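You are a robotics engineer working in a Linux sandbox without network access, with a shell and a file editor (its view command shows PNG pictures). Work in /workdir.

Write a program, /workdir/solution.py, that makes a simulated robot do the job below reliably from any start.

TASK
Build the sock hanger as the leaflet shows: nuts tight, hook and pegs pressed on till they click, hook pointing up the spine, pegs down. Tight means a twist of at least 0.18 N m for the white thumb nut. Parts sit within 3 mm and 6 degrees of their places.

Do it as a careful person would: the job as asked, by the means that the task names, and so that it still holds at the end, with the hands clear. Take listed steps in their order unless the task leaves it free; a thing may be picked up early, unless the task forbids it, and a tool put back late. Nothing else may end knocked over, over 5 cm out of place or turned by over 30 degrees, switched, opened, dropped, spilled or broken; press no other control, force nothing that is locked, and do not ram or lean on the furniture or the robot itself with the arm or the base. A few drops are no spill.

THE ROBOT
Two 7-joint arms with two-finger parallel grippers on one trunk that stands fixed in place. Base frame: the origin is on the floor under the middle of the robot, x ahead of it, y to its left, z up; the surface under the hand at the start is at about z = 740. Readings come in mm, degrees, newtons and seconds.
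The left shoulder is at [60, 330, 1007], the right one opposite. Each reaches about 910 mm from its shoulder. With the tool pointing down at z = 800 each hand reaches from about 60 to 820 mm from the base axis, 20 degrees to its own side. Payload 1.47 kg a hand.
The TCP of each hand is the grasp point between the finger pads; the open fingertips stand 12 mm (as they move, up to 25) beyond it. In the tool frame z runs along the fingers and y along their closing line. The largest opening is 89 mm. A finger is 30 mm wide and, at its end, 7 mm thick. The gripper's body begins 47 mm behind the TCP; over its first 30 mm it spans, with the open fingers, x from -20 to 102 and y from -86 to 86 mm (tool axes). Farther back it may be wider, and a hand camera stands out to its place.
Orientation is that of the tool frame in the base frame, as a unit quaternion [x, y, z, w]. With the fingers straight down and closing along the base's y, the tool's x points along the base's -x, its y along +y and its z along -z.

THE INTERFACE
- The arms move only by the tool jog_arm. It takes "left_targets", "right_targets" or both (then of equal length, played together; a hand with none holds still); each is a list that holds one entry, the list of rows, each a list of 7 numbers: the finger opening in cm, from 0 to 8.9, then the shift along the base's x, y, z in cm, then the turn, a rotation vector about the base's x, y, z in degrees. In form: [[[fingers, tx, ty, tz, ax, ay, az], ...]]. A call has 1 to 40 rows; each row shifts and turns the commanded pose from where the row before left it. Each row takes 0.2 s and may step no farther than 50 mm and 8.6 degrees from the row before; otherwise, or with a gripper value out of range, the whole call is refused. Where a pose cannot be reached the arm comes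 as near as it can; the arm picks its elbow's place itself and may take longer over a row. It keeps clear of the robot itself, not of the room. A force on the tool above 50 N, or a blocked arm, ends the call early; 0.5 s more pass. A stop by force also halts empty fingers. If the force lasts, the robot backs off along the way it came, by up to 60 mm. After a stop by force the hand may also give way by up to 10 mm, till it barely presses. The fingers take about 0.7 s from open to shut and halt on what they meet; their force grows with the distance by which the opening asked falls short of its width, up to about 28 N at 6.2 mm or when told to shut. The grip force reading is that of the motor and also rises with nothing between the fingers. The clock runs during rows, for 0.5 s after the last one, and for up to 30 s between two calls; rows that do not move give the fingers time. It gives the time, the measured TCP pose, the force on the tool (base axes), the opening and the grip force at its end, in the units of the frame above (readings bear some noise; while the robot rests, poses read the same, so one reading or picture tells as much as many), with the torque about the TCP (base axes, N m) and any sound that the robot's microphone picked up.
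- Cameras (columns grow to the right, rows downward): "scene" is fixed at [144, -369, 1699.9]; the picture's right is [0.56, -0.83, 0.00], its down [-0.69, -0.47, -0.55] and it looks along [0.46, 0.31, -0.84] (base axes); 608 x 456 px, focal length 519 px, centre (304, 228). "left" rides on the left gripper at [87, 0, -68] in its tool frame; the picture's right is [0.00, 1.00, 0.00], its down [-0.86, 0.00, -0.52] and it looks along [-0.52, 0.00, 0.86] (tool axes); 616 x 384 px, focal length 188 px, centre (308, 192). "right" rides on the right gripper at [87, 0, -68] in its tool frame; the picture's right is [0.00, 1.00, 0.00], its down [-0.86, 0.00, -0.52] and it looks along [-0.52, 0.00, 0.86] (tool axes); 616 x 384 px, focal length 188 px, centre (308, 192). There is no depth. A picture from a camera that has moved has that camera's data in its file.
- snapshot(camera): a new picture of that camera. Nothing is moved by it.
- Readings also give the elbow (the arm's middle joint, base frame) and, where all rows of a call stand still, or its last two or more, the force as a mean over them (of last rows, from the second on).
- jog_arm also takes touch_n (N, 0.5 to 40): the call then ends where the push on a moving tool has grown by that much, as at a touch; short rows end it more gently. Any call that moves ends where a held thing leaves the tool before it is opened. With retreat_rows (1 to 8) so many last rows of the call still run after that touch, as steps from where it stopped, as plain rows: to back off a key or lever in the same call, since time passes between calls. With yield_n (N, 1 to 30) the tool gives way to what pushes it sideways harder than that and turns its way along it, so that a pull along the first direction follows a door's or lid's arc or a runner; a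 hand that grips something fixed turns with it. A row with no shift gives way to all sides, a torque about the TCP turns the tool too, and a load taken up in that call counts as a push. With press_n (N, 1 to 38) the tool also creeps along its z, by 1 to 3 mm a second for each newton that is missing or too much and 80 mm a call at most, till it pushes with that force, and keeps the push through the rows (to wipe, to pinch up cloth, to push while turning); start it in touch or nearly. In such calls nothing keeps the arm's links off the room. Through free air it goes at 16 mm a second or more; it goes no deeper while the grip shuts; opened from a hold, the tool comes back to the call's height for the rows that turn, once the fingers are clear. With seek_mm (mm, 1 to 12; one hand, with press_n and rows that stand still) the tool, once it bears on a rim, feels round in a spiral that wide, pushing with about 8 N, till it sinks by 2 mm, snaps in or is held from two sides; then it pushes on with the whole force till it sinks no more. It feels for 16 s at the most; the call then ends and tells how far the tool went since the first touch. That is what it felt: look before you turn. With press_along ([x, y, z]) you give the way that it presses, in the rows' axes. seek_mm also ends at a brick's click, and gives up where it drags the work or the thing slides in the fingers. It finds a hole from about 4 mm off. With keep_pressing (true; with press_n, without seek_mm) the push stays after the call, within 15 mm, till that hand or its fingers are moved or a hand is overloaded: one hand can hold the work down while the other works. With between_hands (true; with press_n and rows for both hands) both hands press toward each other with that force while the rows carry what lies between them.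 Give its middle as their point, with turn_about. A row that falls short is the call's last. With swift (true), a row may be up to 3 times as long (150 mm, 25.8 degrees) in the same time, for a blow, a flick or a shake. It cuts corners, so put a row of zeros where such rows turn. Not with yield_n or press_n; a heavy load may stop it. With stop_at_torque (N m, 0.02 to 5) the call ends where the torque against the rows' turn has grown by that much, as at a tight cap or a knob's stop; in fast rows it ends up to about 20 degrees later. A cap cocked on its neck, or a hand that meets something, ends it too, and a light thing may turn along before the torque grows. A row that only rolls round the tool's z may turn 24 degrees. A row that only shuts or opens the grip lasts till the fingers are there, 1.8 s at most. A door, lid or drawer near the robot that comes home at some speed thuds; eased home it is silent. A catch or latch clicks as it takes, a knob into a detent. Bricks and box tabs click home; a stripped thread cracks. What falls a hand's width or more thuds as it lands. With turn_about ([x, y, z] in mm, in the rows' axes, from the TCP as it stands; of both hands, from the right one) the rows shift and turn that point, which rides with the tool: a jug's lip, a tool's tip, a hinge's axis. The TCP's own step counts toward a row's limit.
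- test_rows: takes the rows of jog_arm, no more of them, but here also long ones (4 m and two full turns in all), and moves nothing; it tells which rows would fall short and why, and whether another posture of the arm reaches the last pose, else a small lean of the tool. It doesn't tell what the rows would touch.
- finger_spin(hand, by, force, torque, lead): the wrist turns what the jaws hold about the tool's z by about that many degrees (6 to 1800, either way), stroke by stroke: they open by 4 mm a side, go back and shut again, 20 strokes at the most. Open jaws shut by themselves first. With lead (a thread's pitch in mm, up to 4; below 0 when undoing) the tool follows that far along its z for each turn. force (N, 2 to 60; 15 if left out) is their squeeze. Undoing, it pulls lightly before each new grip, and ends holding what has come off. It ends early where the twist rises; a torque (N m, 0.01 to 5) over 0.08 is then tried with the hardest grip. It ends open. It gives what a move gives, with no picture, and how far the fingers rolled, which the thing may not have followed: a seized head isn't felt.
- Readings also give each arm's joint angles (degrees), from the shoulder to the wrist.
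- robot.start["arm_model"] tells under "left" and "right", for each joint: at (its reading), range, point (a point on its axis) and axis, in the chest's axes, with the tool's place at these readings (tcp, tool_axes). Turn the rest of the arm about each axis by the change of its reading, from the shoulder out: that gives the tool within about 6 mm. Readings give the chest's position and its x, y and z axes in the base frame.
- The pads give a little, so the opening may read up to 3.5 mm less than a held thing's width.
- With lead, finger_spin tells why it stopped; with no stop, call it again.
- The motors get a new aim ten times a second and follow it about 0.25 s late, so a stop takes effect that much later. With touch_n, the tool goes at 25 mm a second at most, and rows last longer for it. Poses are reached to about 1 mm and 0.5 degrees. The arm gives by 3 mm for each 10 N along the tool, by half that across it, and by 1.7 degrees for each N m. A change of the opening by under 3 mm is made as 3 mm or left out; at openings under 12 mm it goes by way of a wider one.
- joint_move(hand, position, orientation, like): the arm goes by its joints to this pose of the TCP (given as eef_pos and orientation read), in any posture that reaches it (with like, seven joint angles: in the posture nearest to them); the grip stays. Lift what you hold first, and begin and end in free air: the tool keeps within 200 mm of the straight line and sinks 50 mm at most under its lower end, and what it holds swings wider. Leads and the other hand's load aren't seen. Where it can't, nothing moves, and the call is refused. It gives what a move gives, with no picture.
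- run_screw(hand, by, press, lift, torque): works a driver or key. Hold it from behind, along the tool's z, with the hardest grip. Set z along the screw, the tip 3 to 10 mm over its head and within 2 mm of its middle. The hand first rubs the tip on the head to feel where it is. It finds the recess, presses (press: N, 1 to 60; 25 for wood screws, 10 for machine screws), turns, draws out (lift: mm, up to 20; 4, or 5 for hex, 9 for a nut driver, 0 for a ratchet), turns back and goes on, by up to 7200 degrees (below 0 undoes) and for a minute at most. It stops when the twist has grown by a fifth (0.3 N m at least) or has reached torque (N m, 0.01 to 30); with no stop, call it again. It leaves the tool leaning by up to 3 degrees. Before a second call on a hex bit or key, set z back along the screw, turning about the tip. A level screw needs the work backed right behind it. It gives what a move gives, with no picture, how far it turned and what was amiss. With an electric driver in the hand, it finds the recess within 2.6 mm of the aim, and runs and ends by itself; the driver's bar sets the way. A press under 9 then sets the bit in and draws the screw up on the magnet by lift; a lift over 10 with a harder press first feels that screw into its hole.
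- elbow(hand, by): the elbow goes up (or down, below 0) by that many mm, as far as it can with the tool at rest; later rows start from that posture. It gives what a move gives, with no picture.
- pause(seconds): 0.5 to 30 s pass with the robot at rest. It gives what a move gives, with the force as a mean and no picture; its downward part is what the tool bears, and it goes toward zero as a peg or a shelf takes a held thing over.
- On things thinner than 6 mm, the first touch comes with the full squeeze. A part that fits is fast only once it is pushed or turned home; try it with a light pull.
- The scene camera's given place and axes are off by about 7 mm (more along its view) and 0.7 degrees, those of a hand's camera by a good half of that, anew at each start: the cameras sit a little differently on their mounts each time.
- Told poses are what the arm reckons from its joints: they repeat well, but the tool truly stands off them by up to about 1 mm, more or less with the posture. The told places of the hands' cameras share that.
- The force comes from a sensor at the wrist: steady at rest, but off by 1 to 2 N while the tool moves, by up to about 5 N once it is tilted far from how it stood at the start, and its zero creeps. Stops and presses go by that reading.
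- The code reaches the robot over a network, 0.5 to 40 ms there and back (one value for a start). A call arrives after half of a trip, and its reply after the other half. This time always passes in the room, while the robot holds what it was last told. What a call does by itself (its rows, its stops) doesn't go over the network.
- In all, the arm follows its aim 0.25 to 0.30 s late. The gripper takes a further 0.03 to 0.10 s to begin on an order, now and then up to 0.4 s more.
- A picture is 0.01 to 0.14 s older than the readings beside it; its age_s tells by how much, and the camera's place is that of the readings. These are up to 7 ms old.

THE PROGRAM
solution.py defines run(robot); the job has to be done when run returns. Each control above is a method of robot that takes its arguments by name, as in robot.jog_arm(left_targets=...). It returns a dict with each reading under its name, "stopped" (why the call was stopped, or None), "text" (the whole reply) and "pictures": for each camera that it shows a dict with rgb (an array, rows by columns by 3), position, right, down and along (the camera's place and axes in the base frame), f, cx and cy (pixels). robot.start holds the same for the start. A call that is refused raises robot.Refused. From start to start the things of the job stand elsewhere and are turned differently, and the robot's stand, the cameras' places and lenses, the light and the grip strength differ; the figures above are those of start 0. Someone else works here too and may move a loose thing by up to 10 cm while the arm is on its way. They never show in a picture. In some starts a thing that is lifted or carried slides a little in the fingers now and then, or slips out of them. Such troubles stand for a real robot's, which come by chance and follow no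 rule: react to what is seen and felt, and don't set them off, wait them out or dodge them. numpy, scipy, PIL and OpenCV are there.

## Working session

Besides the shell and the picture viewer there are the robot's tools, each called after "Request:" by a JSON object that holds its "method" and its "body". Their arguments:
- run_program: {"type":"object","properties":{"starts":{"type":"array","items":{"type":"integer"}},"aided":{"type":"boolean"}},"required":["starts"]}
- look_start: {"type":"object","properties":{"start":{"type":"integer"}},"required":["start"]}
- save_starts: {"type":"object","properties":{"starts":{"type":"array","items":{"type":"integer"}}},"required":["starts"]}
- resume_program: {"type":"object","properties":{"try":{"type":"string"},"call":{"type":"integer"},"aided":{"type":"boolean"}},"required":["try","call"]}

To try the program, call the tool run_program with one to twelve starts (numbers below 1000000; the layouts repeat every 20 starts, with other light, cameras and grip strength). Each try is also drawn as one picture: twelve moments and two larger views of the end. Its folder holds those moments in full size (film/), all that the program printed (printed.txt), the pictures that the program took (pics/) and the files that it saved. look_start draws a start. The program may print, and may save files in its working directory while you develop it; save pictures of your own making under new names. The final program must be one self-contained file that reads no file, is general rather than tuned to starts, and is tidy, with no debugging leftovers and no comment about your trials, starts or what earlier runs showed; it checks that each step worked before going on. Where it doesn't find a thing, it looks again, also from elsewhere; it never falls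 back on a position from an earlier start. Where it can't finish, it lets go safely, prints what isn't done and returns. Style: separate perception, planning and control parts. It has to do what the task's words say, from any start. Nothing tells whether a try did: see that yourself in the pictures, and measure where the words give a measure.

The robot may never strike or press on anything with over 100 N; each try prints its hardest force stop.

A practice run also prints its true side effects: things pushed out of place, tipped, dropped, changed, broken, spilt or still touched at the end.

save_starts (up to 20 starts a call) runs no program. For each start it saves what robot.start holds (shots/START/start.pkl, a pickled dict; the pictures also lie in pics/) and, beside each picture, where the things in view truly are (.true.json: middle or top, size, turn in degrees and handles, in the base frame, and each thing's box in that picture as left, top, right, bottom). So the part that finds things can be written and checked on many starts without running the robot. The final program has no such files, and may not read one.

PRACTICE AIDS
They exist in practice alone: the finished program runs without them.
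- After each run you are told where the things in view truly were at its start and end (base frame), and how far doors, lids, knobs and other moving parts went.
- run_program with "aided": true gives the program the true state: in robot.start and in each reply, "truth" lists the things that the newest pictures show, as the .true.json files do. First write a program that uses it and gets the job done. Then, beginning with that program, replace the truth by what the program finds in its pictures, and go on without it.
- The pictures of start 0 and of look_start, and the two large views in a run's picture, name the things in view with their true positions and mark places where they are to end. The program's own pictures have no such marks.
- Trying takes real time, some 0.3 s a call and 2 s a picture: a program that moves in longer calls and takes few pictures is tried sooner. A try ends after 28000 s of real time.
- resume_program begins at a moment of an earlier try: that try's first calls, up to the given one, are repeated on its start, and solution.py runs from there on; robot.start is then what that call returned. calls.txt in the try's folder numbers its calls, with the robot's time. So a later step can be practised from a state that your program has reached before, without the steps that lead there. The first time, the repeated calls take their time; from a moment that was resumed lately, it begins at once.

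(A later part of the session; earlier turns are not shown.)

```bash
cd /workdir && sed -n 995,1112p runs/021_start30/trace.txt | cut -c1-220; sed -n 1170,1200p runs/021_start30/trace.txt | cut -c1-220
```

```text
 1077.2 > build ( peg 6 of the long bar)
 1077.2   = next_part ( peg 6 of the long bar [508.0,0.0,750.0,-90.0] ) -> (<peg [334,-168,748] y170 t95> [435.0,-127.4,750.0,-88.1]) 
 1077.2   > take ( <peg [334,-168,748] y170 t95> [435.0,-127.4,750.0,-88.1])
 1079.7     #454 jog_arm right 8  [333.2,-167.5,808.3] F [0.2,-0.4,-0.3] w 77.1 q [63,-13,-35,159,-14,33,52]    
 1079.7     #455 picture 81 right
 1079.7     > examine ( <peg [334,-168,748] y172 t95> )
 1079.7       > aim_at ( [333.98,-167.86,748.11] )
 1084.1         #456 jog_arm right 18  [275.0,-223.0,824.8] F [0.2,-0.5,-0.1] w 0.0 q [78,-20,-37,159,-35,62,-23]    
 1084.1       < aim_at  -> right 
 1084.1       #457 picture 82 right
 1084.1       > aim_at ( [333.98,-167.86,748.11] )
 1087.0         #458 jog_arm right 11  [317.7,-247.9,824.8] F [-0.2,-0.3,-0.3] w 0.0 q [67,-6,-47,146,-9,63,-3]    
 1087.0       < aim_at  -> right 
 1087.0       #459 picture 83 right
 1087.0       = find_attitude ( <peg [331,-168,746] y175 t180> (  )) -> True merit1.05
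 1087.0     < examine  -> None <peg [331,-168,746] y175 t180> err[-1.4,-1.9,-2.8,-97.8]tt90 agr0.27
 1089.0     #460 jog_arm right 2  [317.7,-248.5,835.7] F [-0.2,-0.2,-0.4] w 31.9 q [71,-9,-50,146,-11,65,-1]    
 1089.0     > swing_to (right [317.7,-248.5,835.7]f31p-25)
 1090.3       #461 joint_move right 0  [317.8,-248.3,836.0] F [-0.1,-0.6,-0.2] w 31.9 q [44,-6,-23,146,-7,65,-5]    
 1090.3     < swing_to  -> None 
 1094.7     #462 jog_arm right 19  [328.6,-184.6,816.1] F [-0.1,-0.4,-0.3] w 31.9 q [36,-19,-20,168,50,28,67]    
 1094.7     #463 picture 84 right
 1094.7     > examine ( <peg [331,-168,746] y175 t180> )
 1094.7     < examine  -> None <peg [331,-169,746] y175 t180> err[-1.3,-2.6,-2.8,-98.4]tt90 agr0.13
 1094.7     > grasp (right <hold right g0 [329.2,-184.4,771.2]f-95p-30 c19.0 relay>)
 1096.0       #464 jog_arm right 2  [329.1,-184.7,793.6] F [-0.1,-0.3,-0.3] w 31.9 q [41,-13,-23,167,62,25,56]    
 1097.7         #465 jog_arm right 6 {'touch_n': 4} [329.4,-183.6,772.1] F [0.0,-0.1,-0.3] w 31.9 q [44,-6,-24,164,74,25,45]    
 1097.7       = feel_toward (right [329.2,-184.4,771.2]f-95p-30) -> 0.95 
 1098.7       #466 jog_arm right 1  [329.4,-183.7,771.9] F [-0.2,-0.5,-0.4] w 12.2 q [44,-6,-24,164,74,25,45]    
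 1099.8       #467 jog_arm right 1  [329.4,-183.7,771.9] F [-0.2,-0.4,-0.4] w 31.9 q [44,-6,-24,164,74,25,45]    
 1099.8     ! grasp the fingers did not close on the part
 1099.8   ! take the fingers did not close on the part
 1099.8 ! build the fingers did not close on the part
 1099.8 > recover ()
 1101.0   #468 jog_arm right 3  [329.3,-183.4,817.1] F [-0.1,-0.2,-0.6] w 31.9 q [39,-20,-23,168,49,27,68]    
 1101.0   #469 picture 85 right
 1101.0 < recover  -> None 
 1101.0 > build ( peg 6 of the long bar)
 1101.0   = next_part ( peg 6 of the long bar [508.0,0.0,750.0,-90.0] ) -> (<peg [331,-169,746] y175 t180> [435.0,-127.4,750.0,-88.1]) 
 1101.0   > take ( <peg [331,-169,746] y175 t180> [435.0,-127.4,750.0,-88.1])
 1105.8     #470 jog_arm right 18  [490.8,-400.9,990.5] F [-0.1,-0.5,-0.3] w 0.0 q [25,-9,-32,121,-5,66,-6]    
 1106.8     #471 jog_arm left 2  [489.1,400.5,1003.7] F [0.4,0.6,0.1] w 31.9 q [43,-12,-49,119,-10,69,-2]    
 1106.8     > swing_to (left [489.1,400.5,1003.7]f-0p-0)
 1108.1       #472 joint_move left 0  [489.1,400.0,1003.9] F [0.2,0.4,0.3] w 31.9 q [15,-8,-23,119,-4,69,-7]    
 1108.1     < swing_to  -> None 
 1112.3     #473 jog_arm left 18  [328.0,-184.7,816.9] F [0.1,0.8,0.1] w 31.9 q [62,57,12,56,-22,96,-21]    
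 1112.3     #474 picture 86 left
 1112.3     > examine ( <peg [331,-169,746] y175 t180> )
 1112.3       > aim_at ( [330.66,-168.53,745.65] )
 1113.4         #475 jog_arm left 2  [328.7,-184.3,838.5] F [-0.1,0.4,0.3] w 0.0 q [62,55,12,55,-22,98,-22]    
 1113.4         > swing_to (left [328.7,-184.3,838.5]f264p-30)
 1114.7           #476 joint_move left 0  [328.5,-184.3,838.2] F [0.0,0.8,0.2] w 0.0 q [77,56,-18,56,-0,96,-32]    
 1114.7         < swing_to  -> None 
 1116.7         #477 jog_arm left 7  [306.3,-90.0,824.8] F [-0.2,0.6,0.0] w 0.0 q [83,26,-17,109,-15,62,-46]    
 1116.7       < aim_at  -> left 
 1116.7       #478 picture 87 left
 1116.7       > aim_at ( [330.66,-168.53,745.65] )
 1119.5         #479 jog_arm left 11  [359.5,-91.8,825.4] F [0.1,0.8,0.1] w 0.0 q [72,40,-23,85,10,82,-14]    
 1119.5       < aim_at  -> left 
 1119.5       #480 picture 88 left
 1119.5       = find_attitude ( <peg [332,-167,747] y174 t90> (  )) -> True merit1.33
 1119.5     < examine  -> None <peg [332,-167,747] y174 t90> err[0.7,-1.2,-1.2,-90.0]tt90 agr0.41
 1124.0     #481 jog_arm left 15  [490.2,400.4,989.4] F [0.0,0.3,0.3] w 0.0 q [51,-13,-56,121,-12,67,0]    
 1129.6     #482 jog_arm right 25  [323.7,-165.4,807.0] F [-0.1,-0.4,-0.3] w 77.9 q [68,-15,-39,160,-18,33,-129]    
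 1129.6     #483 picture 89 right
 1129.6     > examine ( <peg [332,-167,747] y174 t90> )
 1129.6     < examine  -> None <peg [331,-166,747] y174 t90> err[-0.2,-0.5,-1.2,-89.6]tt90 agr0.33
 1129.6     > grasp (right <hold right g1 [321.8,-165.4,760.9]f174p0 c11.5 relay>)
 1130.9       #484 jog_arm right 2  [321.4,-165.5,783.0] F [-0.3,-0.5,0.0] w 77.9 q [70,-9,-41,161,-14,27,-132]    
 1132.6         #485 jog_arm right 6 {'touch_n': 4} [322.3,-165.8,761.2] F [0.0,-0.1,-0.3] w 77.9 q [73,-3,-42,162,-6,21,-138]    
 1132.6       = feel_toward (right [321.8,-165.4,760.9]f174p0) -> 0.26 
 1134.1       #486 jog_arm right 1  [322.4,-165.8,761.2] F [-1.4,-1.8,3.5] w 63.5 q [73,-3,-42,162,-6,20,-138]    
 1135.2       #487 jog_arm right 3  [322.6,-165.2,806.8] F [0.2,-0.5,-0.2] w 63.5 q [70,-16,-41,160,-20,33,-128]    
 1135.2     < grasp  -> None 
 1135.2   < take  -> right 
 1135.2   > lay_down ( right [435.03,-127.36,750.05])
 1135.2     = resting_place ( <peg [331,-166,792] y174 t90> <hold right g1 [321.8,-165.4,760.9]f174p0 c11.5 relay> [508.0,0.0,750.0,-90.0] [435.03,-127.36,750.05]) -> [614.8,-142.0,774.6]f-90p60 
 1137.7     #488 jog_arm right 2  [321.9,-165.7,822.1] F [0.0,-0.4,-0.3] w 63.5 q [69,-20,-40,160,-21,37,-127]    
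 1137.7     > swing_to (right [321.9,-165.7,822.1]f174p-0)
 1139.2       #489 joint_move right 0  [321.8,-166.0,822.1] F [0.0,-0.4,-0.2] w 63.5 q [33,-16,-1,160,-1,35,-141]    
 1139.2     < swing_to  -> None 
 1148.0     #490 jog_arm right 40  [505.6,-150.6,821.6] F [-0.3,-0.7,-0.4] w 63.5 q [2,37,41,103,-50,85,154]    
 1149.7     #491 jog_arm right 6  [614.3,-141.5,820.3] F [0.1,-1.2,-1.1] w 63.5 q [26,67,23,52,-63,111,138]    
 1149.7     > set_down (right [614.8,-142.0,774.6]f-90p60)
 1150.8       #492 jog_arm right 2  [614.9,-142.3,781.6] F [-0.1,-1.1,-0.7] w 63.5 q [27,71,22,50,-63,108,140]    
 1153.1         #493 jog_arm right 7 {'touch_n': 2.5} [615.1,-142.5,773.6] F [0.3,-0.8,-0.3] w 63.5 q [27,72,22,50,-63,108,140]  stopped in row 7 (right hand): the force on the tool changed by as much as was asked; the c
 1153.1       = feel_toward (right [614.8,-142.0,771.6]f-90p60) -> 1.95 
 1153.1     < set_down  -> -1.05 
 1154.1     #494 jog_arm right 1  [615.1,-142.5,773.5] F [0.0,-1.1,-0.7] w 77.1 q [27,72,22,50,-63,108,140]    
 1155.2     #495 jog_arm right 3  [615.6,-142.0,819.8] F [0.1,-1.2,-0.7] w 77.1 q [27,67,22,52,-62,110,138]    
 1155.2   < lay_down  -> None 
 1155.2   = next_part ( peg 6 of the long bar [508.0,0.0,750.0,-90.0] ) -> (<peg [615,-151,756] y-90 t0> [435.0,-127.4,750.0,-88.1]) 
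 1155.2   > take ( <peg [615,-151,756] y-90 t0> [435.0,-127.4,750.0,-88.1])
 1159.2     #496 jog_arm right 17  [627.6,-150.5,822.6] F [-0.2,-0.4,-0.3] w 32.3 q [-24,48,55,93,-44,62,44]    
 1159.2     #497 picture 90 right
 1159.2     > examine ( <peg [617,-146,756] y-85 t0> )
 1159.2     < examine  -> None <peg [617,-146,756] y-85 t0> err[2.0,-1.1,0.0,-0.1]tt0 agr0.58
 1159.2     > grasp (right <hold right g0 [629.7,-145.0,776.8]f5p0 c0.2 fits>)
 1160.3       #498 jog_arm right 2  [629.7,-144.6,798.2] F [-0.2,-0.5,-0.2] w 32.3 q [-23,51,54,93,-46,60,40]    
 1162.1         #499 jog_arm right 6 {'touch_n': 4} [629.7,-145.8,776.7] F [0.2,-0.4,-0.1] w 32.3 q [-22,54,53,93,-48,59,41]    
 1162.1       = feel_toward (right [629.7,-145.0,776.8]f5p0) -> -0.14 
 1163.0       #500 jog_arm right 1  [629.8,-145.7,776.9] F [0.0,-0.4,-0.1] w 18.6 q [-22,54,53,93,-48,59,41]    
 1164.2       #501 jog_arm right 3  [630.0,-146.0,822.7] F [0.1,-0.3,-0.4] w 18.6 q [-24,49,55,92,-44,63,39]    
 1164.2     < grasp  -> None 
 1164.2   < take  -> right 
 1164.2   > put_in ( right peg 6 of the long bar)
 1164.2     > line_up ( right peg 6 of the long bar)
 1166.8       #502 jog_arm right 10  [469.8,-189.7,1040.0] F [0.0,-0.3,-0.4] w 18.6 q [-83,27,115,113,-24,80,39]    
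 1166.8       > swing_to (right [470.0,-190.0,1040.0]f0p0)
 1166.8       ! swing_to the robot refused a call (it found no way there; nothing moved)
 1166.8     ! line_up the robot refused a call (it found no way there; nothing moved)
 1166.8   ! put_in the robot refused a call (it found no way there; nothing moved)
 1166.8 ! build the robot refused a call (it found no way there; nothing moved)
 1166.8 > recover ()
 1166.8   > lay_down ( right [457.00,-189.63,1018.97])
 1166.8     = resting_place ( <peg [457,-190,1019] y-90 t0> <hold right g0 [629.7,-145.0,776.8]f5p0 c0.2 fits> [508.0,0.0,750.0,-90.0] [457.00,-189.63,1018.97]) -> [537.8,-195.0,776.7]f0p0 
 1168.1     #504 jog_arm right 2  [469.4,-190.1,1039.8] F [-0.1,-0.2,-0.4] w 18.6 q [-83,27,115,114,-24,80,40]    
 1168.1     > swing_to (right [470.0,-190.0,1040.0]f0p0)
 1177.1   ! lay_down the robot refused a call (it found no way there; nothing moved)
 1177.1 ! recover the robot refused a call (it found no way there; nothing moved)
 1177.1 > recover ()
 1177.1   > lay_down ( right [457.30,-189.83,1018.97])
 1177.1     = resting_place ( <peg [457,-190,1019] y-90 t0> <hold right g0 [629.7,-145.0,776.8]f5p0 c0.2 fits> [508.0,0.0,750.0,-90.0] [457.30,-189.83,1018.97]) -> [537.8,-195.0,776.7]f0p0 
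 1178.4     #520 jog_arm right 2  [470.2,-189.9,1040.0] F [-0.1,-0.4,-0.4] w 18.6 q [-83,27,115,113,-24,80,39]    
 1178.4     > swing_to (right [470.0,-190.0,1040.0]f0p0)
 1182.1       #521 joint_move right 0  [470.5,-190.3,1039.8] F [0.0,-0.5,-0.3] w 18.6 q [46,-10,-25,114,-4,75,22]    
 1182.1     < swing_to  -> None 
 1184.5     #522 jog_arm right 9  [536.8,-194.8,822.6] F [-0.1,-0.3,-0.5] w 18.6 q [42,18,-27,121,12,43,7]    
 1184.5     > set_down (right [537.8,-195.0,776.7]f0p0)
 1185.4       #523 jog_arm right 2  [538.0,-195.2,784.2] F [-0.1,-0.5,-0.1] w 18.6 q [40,23,-24,122,16,37,5]    
 1187.6         #524 jog_arm right 8 {'touch_n': 2.5} [538.3,-194.7,777.2] F [-0.1,-0.4,0.1] w 18.6 q [40,24,-24,122,16,36,5]  stopped in row 8 (right hand): the force on the tool changed by as much as was asked; the com
 1187.6       = feel_toward (right [537.8,-195.0,773.7]f0p0) -> 3.50 
 1187.6     < set_down  -> 0.50 
 1188.5     #525 jog_arm right 1  [538.2,-194.6,777.2] F [0.0,-0.3,-0.4] w 31.5 q [40,24,-24,122,16,36,5]    
 1189.7     #526 jog_arm right 3  [538.1,-195.1,823.5] F [0.0,-0.3,-0.4] w 31.5 q [41,18,-26,121,12,43,7]    
 1189.7   < lay_down  -> None 
 1189.7   #527 picture 91 right
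 1189.7 < recover  -> None 
 1189.7 > square_up ()
 1192.8   #528 jog_arm right 9  [490.1,-399.6,990.4] F [-0.2,-0.5,-0.4] w 0.0 q [30,-9,-37,121,-6,66,-4]    
 1193.8   #529 jog_arm left 2  [490.4,400.2,1006.0] F [0.1,0.3,0.2] w 60.0 q [50,-14,-54,119,-12,70,0]    
 1193.8   > swing_to (left [490.4,400.2,1006.0]f-0p0)
 1195.3     #530 joint_move left 0  [490.3,400.2,1005.6] F [-0.2,0.4,0.3] w 60.0 q [15,-8,-22,119,-3,69,-7]    
 1195.3   < swing_to  -> None 
 1198.5   #531 jog_arm left 13  [460.1,7.6,847.0] F [0.2,0.4,0.3] w 60.0 q [36,17,3,116,-1,47,40]    
 1198.5   #532 picture 92 left
 1198.5   scene  frame[-1.1,-0.0,-0.3] err[1.5,0.7,-0.5,0.3]tt0 play[-0.8,1.3]
 1198.5   = swing_of ( long ) -> 1.59 [0.0, 2.0, 158.0, 192.0]
 1200.4   #533 jog_arm left 2  [460.4,7.4,865.6] F [-0.1,0.5,0.4] w 36.1 q [36,15,3,116,-1,49,40]    
```

```bash
cd /workdir && sed -n '498,506p;550,560p' runs/021_start30/calls.txt | cut -c1-200; grep -l "'elbow'" -r src_016 *.py 2>/dev/null; cat dbg_tail.py src/dbg_tail.py 2>/dev/null | head -120
```

```text
498 1160.3 s jog_arm
499 1162.1 s jog_arm
500 1163.0 s jog_arm
501 1164.2 s jog_arm
502 1166.8 s jog_arm
503 1168.1 s jog_arm
504 1169.3 s jog_arm
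505 1170.6 s jog_arm
506 1171.9 s jog_arm
550 1238.2 s jog_arm
551 1239.2 s jog_arm
552 1240.3 s jog_arm
553 1241.5 s jog_arm
554 1242.4 s jog_arm
555 1246.0 s jog_arm
556 1247.4 s jog_arm
557 1247.4 s snapshot
558 1249.8 s jog_arm
559 1253.3 s jog_arm
560 1254.3 s jog_arm
src_016/50_control.py
exp.py


# ---- development wrapper
import pickle, functools, traceback, time as _time
_NAME={'white hanger spine':'spine','long teal bar':'long','short teal bar':'short','pink hanger peg':'peg','white hanger hook':'hook','white thumb nut':'nut'}
_CENTRE=dict(spine=(0,0,13.5),long=(0,-6,7),short=(0,-6,7),peg=(0,-25.7,6),hook=(0,33,8),nut=(0,0,9))
_G=dict(depth=0,n=0,shots=[],truth=[],b=None,f=None)
def _log(*a):
    t=_G['b'].link.readings['t'] if _G['b'] else 0
    _G['f'].write(f"{t:7.1f} {'  '*_G['depth']}"+' '.join(str(x) for x in a)+'\n'); _G['f'].flush()
def _r(v,n=1): return '['+','.join(f'{x:.{n}f}' for x in np.ravel(v))+']'
def _err(kind,pose):
    T=[t for t in _G['truth'] if _NAME.get(t['name'])==kind]
    if not T: return ''
    c=apply(pose,_CENTRE[kind]); t=min(T,key=lambda t:gap(t['centre'],c))
    return f" err{_r(np.r_[c-t['centre'],0 if kind=='nut' else wrapped(yaw_of(pose)-t['yaw'])])}tt{t.get('tilt')}"
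def _s(x):
    if isinstance(x,Part): return f"<{x.kind} {_r(x.middle,0)} y{yaw_of(x.pose):.0f} t{tilt_of(x.pose):.0f}>"
    if isinstance(x,Hold): return f"<hold {x.hand} g{[g is x.grip for g in GRIPS[x.held.kind]].index(True)} {_s(x.stance)} c{x.cost:.1f} {'fits' if x.fits else 'relay'}>"
    if isinstance(x,Stance): return f"{_r(x.position)}f{x.facing:.0f}p{x.pitch:.0f}"
    if isinstance(x,(Seat,Hand)): return x.name
    if isinstance(x,(Picture,Scene,Builder)) or callable(x): return ''
    if isinstance(x,np.ndarray): return _r(np.r_[x[:3,3],yaw_of(x)]) if x.shape==(4,4) else _r(x,2)
    if isinstance(x,(tuple,list)): return '('+' '.join(_s(y) for y in x)+')'
    if isinstance(x,float): return f'{x:.2f}'
    if isinstance(x,dict): return '{'+' '.join(f'{k}:{_s(v)}' for k,v in x.items())+'}'
    return str(x)
def _trace(owner,name,enter=True,extra=None):
    f=owner[name] if isinstance(owner,dict) else getattr(owner,name)
    @functools.wraps(f)
    def g(*a,**k):
        if enter: _log('>',name,_s(a))
        _G['depth']+=1
        try: r=f(*a,**k)
        except Setback as e:
            _G['depth']-=1; _log('!',name,e); raise
        _G['depth']-=1
        _log('<' if enter else '=',name,'' if enter else _s(a),'->',_s(r),extra(r,*a) if extra else '')
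        return r
    if isinstance(owner,dict): owner[name]=g
    else: setattr(owner,name,staticmethod(g) if isinstance(vars(owner)[name],staticmethod) else g)
def _swing_truth():
    T={_NAME.get(t['name']):t for t in _G['truth']}
    return str([round(wrapped(T[k]['yaw']-T['spine']['yaw']),1) for k in ('short','long') if k in T and 'spine' in T]+[t['yaw']-T['spine']['yaw'] for t in _G['truth'] if 'nut' in t['name'] and 'spine' in T])
_call=Link.call
def _logged(self,control,**k):
    _G['n']+=1
    before=self.clicks; st=_call(self,control,**k); R=self.readings
    h=k.get('hand') or k.get('camera') or ('left' if 'left_targets' in k else 'right')
    if control=='snapshot':
        b=_G['b']; hand=b.hands[h]; _G['truth']=R.get('truth') or []
        sc=b.scene
        _G['shots'].append(dict(call=_G['n'],t=R['t'],hand=h,shot={a:v for a,v in R['pictures'][h].items() if a!='rgb'},tool=hand.pose,opening=hand.width,mount=hand.mount.copy(),truth=_G['truth'],
            held=(hand.hold.held.kind,hand.hold.held.pose.copy()) if hand.hold else None,site=b.site,play=dict(sc.play) if sc else None,
            bench=dict(vars(sc.bench)) if sc else None,loose=[(q.kind,q.pose.copy(),q.blur,q.examined) for q in sc.loose] if sc else None,built={a:(q.kind,q.pose.copy()) for a,q in sc.built.items()} if sc else None))
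        _log(f"#{_G['n']} picture {len(_G['shots'])-1} {h}")
    else:
        rows=k.get(h+'_targets',[[]])[0]
        _log(f"#{_G['n']} {control} {h} {len(rows)}",{a:v for a,v in k.items() if 'targets' not in a and a not in ('hand','position','orientation','like')} or '',_r(R[h+'_eef_pos']),'F',_r(R[h+'_ft_force']),'w',R[h+'_gripper_width'],'q',_r(R[h+'_joint angles'],0),'CLICK' if self.clicks>before else '',(st or '')[:110],R.get('heard') or '',R.get('fingers rolled') if control=='finger_spin' else '')
    R.pop('heard',None)
    return st
Link.call=_logged
for _n in 'prepare search_for probe_board calibrate_camera take lay_down line_up put_in tighten press_on build recover aim_at square_up'.split(): _trace(Builder,_n)
for _n in 'grasp slip_on click_home set_down hold_down swing_to wrench'.split(): _trace(Hand,_n)
_trace(Hand,'screw_down'); _trace(Hand,'feel_toward',False)
_trace(Builder,'examine',True,lambda r,b,q,p: _s(q)+_err(q.kind,q.pose)+f' agr{agreement([q],[p]):.2f}')
_trace(Scene,'swing_of',False,lambda r,sc,k,p: _swing_truth()); _trace(Scene,'locate_seat',False); _trace(Scene,'misfit',False)
_trace(Scene,'find_attitude',False,lambda r,sc,q,P: f'merit{merit(q,P):.2f}')
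_trace(globals(),'refit_held',False,lambda r,held,tool,p: '' if r is None else f"d{_r(r.pose[:3,3]-held.pose[:3,3])} tilt{tilt_of(tool@r.pose):.1f} agr{agreement([r.at(tool@r.pose)],[p]):.2f}"+_err(r.kind,tool@r.pose))
for _n in 'calibrate next_part choose_site resting_place'.split(): _trace(globals(),_n,False)
_update=Scene.update
def _upd(self,picture,held=None):
    old=list(self.loose); sp=self.built['spine'].pose.copy() if self.built else None
    _update(self,picture,held)
    new=[q for q in self.loose if q not in old]; gone=[q for q in old if q not in self.loose]
    txt=''.join(' +'+_s(q)+_err(q.kind,q.pose) for q in new)+''.join(' -'+_s(q) for q in gone)
    if sp is not None:
        q=self.built['spine'].pose
        if np.abs(q-sp).max()>1e-6: txt+=f" frame{_r(np.r_[(q-sp)[:2,3],wrapped(yaw_of(q)-yaw_of(sp))])}"+_err('spine',q)+' play'+_r(list(self.play.values()))
    if txt: _log('scene',txt)
Scene.update=_upd
def run(robot):
    _G['f']=open('trace.txt','w'); b=_G['b']=Builder(robot)
    try: b.run()
    except Exception:
        _log(traceback.format_exc()); print(traceback.format_exc()[-700:])
    finally:
        pickle.dump(_G['shots'],open('shots.pkl','wb'))
        print('t',b.link.readings['t'],'cpu',round(_time.process_time()))
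```

```bash
cd /workdir && grep -n "elbow" src_016/50_control.py; sed -n '546,549p' runs/021_start30/calls.txt; cp solution.py solution_021_dbg.py; cat > solution.py <<'EOF'
import numpy as np
from scipy.spatial.transform import Rotation
def show(tag, r):
    q = Rotation.from_quat(r['left_orientation']).as_matrix()
    yaw = np.degrees(np.arctan2(q[1,1], q[0,1])) - 90
    print(tag, r['t'], np.round(r['left_eef_pos'],1), 'yaw %.2f' % yaw, 'F', r['left_ft_force'], 'T', r['left_torque'], 'R', r['right_eef_pos'], r['right_ft_force'], r.get('stopped'))
def truth(robot):
    r = robot.snapshot(camera='left')
    print('   ', [(t['name'][:10], t['yaw'], t['centre']) for t in r['truth'] if 'spine' in t['name'] or 'long' in t['name']])
def run(robot):
    show('start', robot.start); truth(robot)
    r = robot.jog_arm(left_targets=[[[0,0,0,0,0,0,0]]]); show('shut', r)
    for i in range(6):
        r = robot.jog_arm(left_targets=[[[0,0,0,0,0,0,1.0],[0,0,0,0,0,0,0],[0,0,0,0,0,0,0]]], turn_about=[-42,0,0]); show('turn %d' % (i+1), r)
        truth(robot)
    r = robot.jog_arm(left_targets=[[[3.6,0,0,0,0,0,0]]]); show('open', r); truth(robot)
EOF
grep -n "STUD_Y" src/20_parts.py | head -3
```

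```text
125:    def keep_elbow_up(self, slack=70):
126:        """Brings the elbow back over the line from shoulder to wrist, where the arm is nimblest."""
128:        if abs((self.read('elbow') - SHOULDER[self.name]) @ sideways) > slack:
129:            self.link.call('elbow', hand=self.name, by=100)
546 1232.8 s snapshot
547 1234.4 s jog_arm
548 1236.1 s jog_arm
549 1237.3 s jog_arm
8:STUD_Y = {'short': 26.0, 'long': -62.0}
60:    for y in STUD_Y.values():
186:           *(Seat(f'{bar} bar', bar, 'spine', shifted(y=y)) for bar, y in STUD_Y.items()),
```

Request:
{"method": "resume_program", "body": {"try": "021_start30", "call": 548, "aided": true}}

```text
start 30: the program ran to its end; ended at 1245 s after 16 calls; force stops 0; side effects: hanger bar long is still touched; picture: runs/022_start30/film.png
truly, at the start (base frame, mm): white hanger spine middle [608.0, -90.0, 763.0], turned 61.0 degrees; short teal bar middle [509.0, 410.0, 754.0], turned 10.0 degrees; long teal bar middle [503.0, 281.0, 757.0], turned 0.0 degrees; white thumb nut middle [368.0, -5.0, 759.0], turned 87.0 degrees; pink hanger peg middle [793.0, -222.0, 746.0], turned -72.0 degrees; pink hanger peg middle [650.0, -223.0, 756.0], turned -113.0 degrees; pink hanger peg middle [632.0, -456.0, 746.0], turned 167.0 degrees; pink hanger peg middle [627.0, -294.0, 756.0], turned -21.0 degrees; white thumb nut middle [383.0, 165.0, 759.0], turned -169.0 degrees; pink hanger peg middle [345.0, -181.0, 748.0], turned -98.0 degrees; pink hanger peg middle [485.0, -460.0, 746.0], turned 18.0 degrees; pink hanger peg middle [415.0, -292.0, 756.0], turned 129.0 degrees; pink hanger peg middle [559.0, -305.0, 756.0], turned -72.0 degrees; pink hanger peg middle [477.0, -192.0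, 756.0], turned 168.0 degrees; pink hanger peg middle [335.0, -296.0, 746.0], turned 155.0 degrees; white hanger hook middle [644.0, 173.0, 758.0], turned 82.0 degrees
truly, at the end (base frame, mm): white hanger spine middle [502.0, 13.0, 764.0], turned -85.0 degrees; short teal bar middle [521.0, 14.0, 757.0], turned -85.0 degrees; long teal bar middle [434.0, 6.0, 757.0], turned -84.0 degrees; white thumb nut middle [440.0, 7.0, 773.0], turned 73.0 degrees; pink hanger peg middle [408.0, -82.0, 756.0], turned -85.0 degrees; pink hanger peg middle [482.0, 59.0, 756.0], turned -86.0 degrees; pink hanger peg middle [403.0, -33.0, 756.0], turned -84.0 degrees; pink hanger peg middle [496.0, -92.0, 756.0], turned -86.0 degrees; white thumb nut middle [528.0, 15.0, 773.0], turned 108.0 degrees; pink hanger peg middle [524.0, -194.0, 756.0], turned -92.0 degrees; pink hanger peg middle [395.0, 39.0, 756.0], turned -86.0 degrees; pink hanger peg middle [391.0, 87.0, 756.0], turned -84.0 degrees; pink hanger peg middle [491.0, -37.0, 756.0], turned -85.0 degrees; pink hanger peg middle [477.0, 115.0, 756.0], turned -85.0 degrees; pink hanger peg middle [386.0, 136.0, 756.0], turned -83.0 degrees; white hanger hook middle [602.0, 23.0, 758.0], turned -83.0 degrees
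start 1235.4 [487.    8.7 776.3] yaw -178.51 F [0.0, 0.6, 0.4] T [-0.08, -0.01, -0.01] R [451.0, -128.2, 790.4] [-2.9, -1.4, 10.9] None
    [('white hang', -89.0, [505.0, 9.0, 764.0]), ('long teal ', -87.0, [437.0, 7.0, 757.0])]
shut 1236.6 [488.    8.8 776.9] yaw -178.51 F [0.3, 2.6, 1.2] T [-0.11, 0.05, 0.02] R [451.2, -128.3, 790.4] [-2.0, -1.4, 10.3] None
turn 1 1237.7 [486.6   9.4 777. ] yaw -177.94 F [-1.4, 2.9, 1.2] T [-0.11, -0.04, -0.22] R [451.4, -128.2, 790.4] [-2.4, -1.4, 10.3] None
    [('white hang', -88.0, [504.0, 10.0, 764.0]), ('long teal ', -86.0, [436.0, 7.0, 757.0])]
turn 2 1238.9 [485.9   9.4 776.7] yaw -177.14 F [-2.5, 0.7, 0.6] T [-0.07, -0.02, -0.45] R [452.0, -128.5, 790.4] [-0.8, -1.5, 9.4] None
    [('white hang', -87.0, [503.0, 10.0, 764.0]), ('long teal ', -85.0, [435.0, 6.0, 757.0])]
turn 3 1240.1 [485.7   9.8 776.7] yaw -176.56 F [-3.0, 0.7, 1.1] T [0.05, 0.17, -0.42] R [452.3, -128.4, 790.4] [-0.2, -1.5, 9.2] None
    [('white hang', -87.0, [503.0, 10.0, 764.0]), ('long teal ', -85.0, [435.0, 6.0, 757.0])]
turn 4 1241.2 [485.2  10.1 777. ] yaw -175.87 F [-3.6, 0.9, 1.5] T [-0.06, -0.01, -0.75] R [452.8, -128.5, 790.4] [-0.2, -2.8, 11.2] None
    [('white hang', -86.0, [503.0, 11.0, 764.0]), ('long teal ', -85.0, [435.0, 6.0, 757.0])]
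turn 5 1242.4 [484.7  10.6 777. ] yaw -175.19 F [-4.2, 1.6, 2.9] T [-0.03, 0.05, -0.83] R [453.0, -128.4, 790.4] [1.0, -1.3, 10.5] None
    [('white hang', -86.0, [502.0, 12.0, 764.0]), ('long teal ', -84.0, [434.0, 6.0, 757.0])]
turn 6 1243.6 [484.3  11.2 776.9] yaw -174.16 F [-4.1, 0.8, 1.2] T [-0.07, 0.22, -0.73] R [453.1, -128.4, 790.5] [1.0, -1.4, 10.2] None
    [('white hang', -85.0, [502.0, 13.0, 764.0]), ('long teal ', -84.0, [434.0, 6.0, 757.0])]
open 1245.0 [484.4  11.1 777.1] yaw -174.16 F [-0.1, 0.4, 0.4] T [-0.05, -0.04, -0.02] R [453.1, -128.4, 790.5] [1.1, -1.1, 10.7] None
    [('white hang', -85.0, [502.0, 13.0, 764.0]), ('long teal ', -84.0, [434.0, 6.0, 757.0])]
```

```bash
cd /workdir && grep -B1 -h "> swing_to (\(right\|left\) \[470.0" runs/02[01]_start*/trace.txt | grep -v "^--" | cut -c1-150 | head -60; cat > solution.py <<'EOF'
import numpy as np
def show(tag, r):
    print(tag, r['t'], r['right_eef_pos'], r['right_joint angles'], r['right_elbow'], r['right_gripper_width'], r.get('stopped'))
def run(robot):
    show('start', robot.start)
    r = robot.elbow(hand='right', by=300); show('elbow', r); print(r['text'][:300])
    r = robot.elbow(hand='right', by=300); show('elbow', r); print(r['text'][:300])
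EOF
```

```text
  854.3     #353 jog_arm left 2  [470.0,90.8,817.0] F [-0.4,0.7,0.3] w 0.0 q [34,14,-4,127,2,39,27]    
  854.3     > swing_to (left [470.0,90.8,817.0]f-2p0)
 1065.5     #486 jog_arm left 8  [469.5,190.3,1040.2] F [-0.4,0.8,0.2] w 77.6 q [142,15,-129,114,12,76,8]    
 1065.5     > swing_to (left [470.0,190.0,1040.0]f0p0)
 1166.8       #502 jog_arm right 10  [469.8,-189.7,1040.0] F [0.0,-0.3,-0.4] w 18.6 q [-83,27,115,113,-24,80,39]    
 1166.8       > swing_to (right [470.0,-190.0,1040.0]f0p0)
 1168.1     #504 jog_arm right 2  [469.4,-190.1,1039.8] F [-0.1,-0.2,-0.4] w 18.6 q [-83,27,115,114,-24,80,40]    
 1168.1     > swing_to (right [470.0,-190.0,1040.0]f0p0)
 1169.3     #506 jog_arm right 2  [470.7,-189.8,1039.9] F [-0.1,-0.4,-0.3] w 18.6 q [-83,26,115,113,-24,80,39]    
 1169.3     > swing_to (right [470.0,-190.0,1040.0]f0p0)
 1170.6     #508 jog_arm right 2  [469.7,-190.0,1040.0] F [0.0,-0.4,-0.3] w 18.6 q [-83,27,116,114,-25,80,39]    
 1170.6     > swing_to (right [470.0,-190.0,1040.0]f0p0)
 1171.9     #510 jog_arm right 2  [469.8,-189.9,1040.0] F [0.0,-0.4,-0.1] w 18.6 q [-83,27,115,113,-24,80,39]    
 1171.9     > swing_to (right [470.0,-190.0,1040.0]f0p0)
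 1173.2     #512 jog_arm right 2  [469.9,-190.0,1040.0] F [0.1,-0.4,-0.2] w 18.6 q [-83,27,115,113,-24,80,39]    
 1173.2     > swing_to (right [470.0,-190.0,1040.0]f0p0)
 1174.5     #514 jog_arm right 2  [469.9,-190.0,1040.0] F [0.1,-0.6,-0.2] w 18.6 q [-83,27,115,113,-24,80,39]    
 1174.5     > swing_to (right [470.0,-190.0,1040.0]f0p0)
 1175.8     #516 jog_arm right 2  [470.9,-190.3,1040.0] F [-0.1,-0.3,-0.4] w 18.6 q [-83,27,115,114,-25,80,39]    
 1175.8     > swing_to (right [470.0,-190.0,1040.0]f0p0)
 1177.1     #518 jog_arm right 2  [470.1,-189.9,1040.0] F [-0.2,0.0,-0.3] w 18.6 q [-83,27,115,113,-24,80,39]    
 1177.1     > swing_to (right [470.0,-190.0,1040.0]f0p0)
 1178.4     #520 jog_arm right 2  [470.2,-189.9,1040.0] F [-0.1,-0.4,-0.4] w 18.6 q [-83,27,115,113,-24,80,39]    
 1178.4     > swing_to (right [470.0,-190.0,1040.0]f0p0)
  475.0     #186 jog_arm left 14  [470.7,189.9,1040.2] F [-0.7,0.6,0.4] w 40.0 q [89,-20,-60,114,-18,77,34]    
  475.0     > swing_to (left [470.0,190.0,1040.0]f0p0)
 1158.4     #538 jog_arm right 6  [469.4,-189.5,1039.9] F [-0.4,0.6,-0.1] w 31.9 q [105,-35,-67,112,-32,84,46]    
 1158.4     > swing_to (right [470.0,-190.0,1040.0]f0p0)
 1102.1     #495 jog_arm right 11  [379.2,-287.7,931.8] F [-0.2,0.3,-0.3] w 23.9 q [91,-54,-66,134,-42,91,31]  stopped in row 6 (right hand): the arm 
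 1102.1     > swing_to (right [470.0,-190.0,1040.0]f0p0)
 1129.0     #510 jog_arm right 9  [469.8,-189.7,1039.4] F [0.1,0.4,-0.9] w 78.5 q [87,-20,-59,114,-17,77,33]    
 1129.0     > swing_to (right [470.0,-190.0,1040.0]f0p0)
 1201.2   #558 jog_arm right 8  [469.7,-189.8,1039.8] F [-0.2,0.0,-0.6] w 0.0 q [84,-18,-57,114,-16,76,32]    
 1201.2   > swing_to (right [470.0,-190.0,1040.0]f0p0)
```

Request:
{"method": "resume_program", "body": {"try": "021_start30", "call": 501}}

```text
start 30: the program ran to its end; ended at 1166 s after 2 calls; force stops 0; side effects: hanger peg4 is still touched; picture: runs/023_start30/film.png
truly, at the start (base frame, mm): white hanger spine middle [608.0, -90.0, 763.0], turned 61.0 degrees; short teal bar middle [509.0, 410.0, 754.0], turned 10.0 degrees; long teal bar middle [503.0, 281.0, 757.0], turned 0.0 degrees; white thumb nut middle [368.0, -5.0, 759.0], turned 87.0 degrees; pink hanger peg middle [793.0, -222.0, 746.0], turned -72.0 degrees; pink hanger peg middle [650.0, -223.0, 756.0], turned -113.0 degrees; pink hanger peg middle [632.0, -456.0, 746.0], turned 167.0 degrees; pink hanger peg middle [627.0, -294.0, 756.0], turned -21.0 degrees; white thumb nut middle [383.0, 165.0, 759.0], turned -169.0 degrees; pink hanger peg middle [345.0, -181.0, 748.0], turned -98.0 degrees; pink hanger peg middle [485.0, -460.0, 746.0], turned 18.0 degrees; pink hanger peg middle [415.0, -292.0, 756.0], turned 129.0 degrees; pink hanger peg middle [559.0, -305.0, 756.0], turned -72.0 degrees; pink hanger peg middle [477.0, -192.0, 756.0], turned 168.0 degrees; pink hanger peg middle [335.0, -296.0, 746.0], turned 155.0 degrees; white hanger hook middle [644.0, 173.0, 758.0], turned 82.0 degrees
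truly, at the end (base frame, mm): white hanger spine middle [505.0, 7.0, 764.0], turned -90.0 degrees; short teal bar middle [525.0, 7.0, 757.0], turned -90.0 degrees; long teal bar middle [437.0, 7.0, 757.0], turned -88.0 degrees; white thumb nut middle [443.0, 8.0, 773.0], turned 68.0 degrees; pink hanger peg middle [405.0, -78.0, 756.0], turned -89.0 degrees; pink hanger peg middle [490.0, 56.0, 756.0], turned -92.0 degrees; pink hanger peg middle [403.0, -30.0, 756.0], turned -88.0 degrees; pink hanger peg middle [489.0, -96.0, 756.0], turned -92.0 degrees; white thumb nut middle [531.0, 7.0, 773.0], turned 102.0 degrees; pink hanger peg middle [615.0, -146.0, 802.0], turned -87.0 degrees; pink hanger peg middle [401.0, 43.0, 756.0], turned -90.0 degrees; pink hanger peg middle [400.0, 91.0, 756.0], turned -88.0 degrees; pink hanger peg middle [489.0, -40.0, 756.0], turned -91.0 degrees; pink hanger peg middle [491.0, 112.0, 756.0], turned -91.0 degrees; pink hanger peg middle [398.0, 140.0, 756.0], turned -87.0 degrees; white hanger hook middle [606.0, 7.0, 758.0], turned -89.0 degrees
start 1164.2 [630.1, -146.0, 822.8] [-23.5, 49.2, 55.3, 92.0, -44.4, 63.1, 38.7] [298.7, -387.0, 1176.0] 18.6 None
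elbow 1165.6 [630.6, -146.0, 823.9] [5.2, 34.9, 15.4, 93.9, -11.0, 53.0, 19.8] [267.1, -296.9, 1217.8] 18.6 None
t: 1165.6
left_eef_pos: [490.2, 400.0, 989.3]
left_orientation: [1.0, -0.002, -0.002, 0.0]
left_ft_force: [0.0, 0.6, 0.1]
left_torque: [-0.09, -0.01, -0.01]
left_gripper_width: 0.0
left_grasp_force: 22.6
left_joint angles: [50.5, -13.1, -55.5, 120.7, -11.7, 67.4, 0.0]
left_elbow: [69.9, 385.9, 1298.
elbow 1166.5 [629.9, -145.5, 823.0] [5.1, 35.0, 15.6, 94.0, -11.1, 52.9, 19.9] [267.1, -296.9, 1217.8] 18.6 None
t: 1166.5
left_eef_pos: [490.1, 400.1, 989.3]
left_orientation: [1.0, -0.002, -0.002, 0.0]
left_ft_force: [0.0, 0.6, 0.1]
left_torque: [-0.11, -0.01, -0.01]
left_gripper_width: 0.0
left_grasp_force: 22.7
left_joint angles: [50.5, -13.1, -55.5, 120.7, -11.7, 67.4, 0.0]
left_elbow: [69.9, 385.9, 1298.
```

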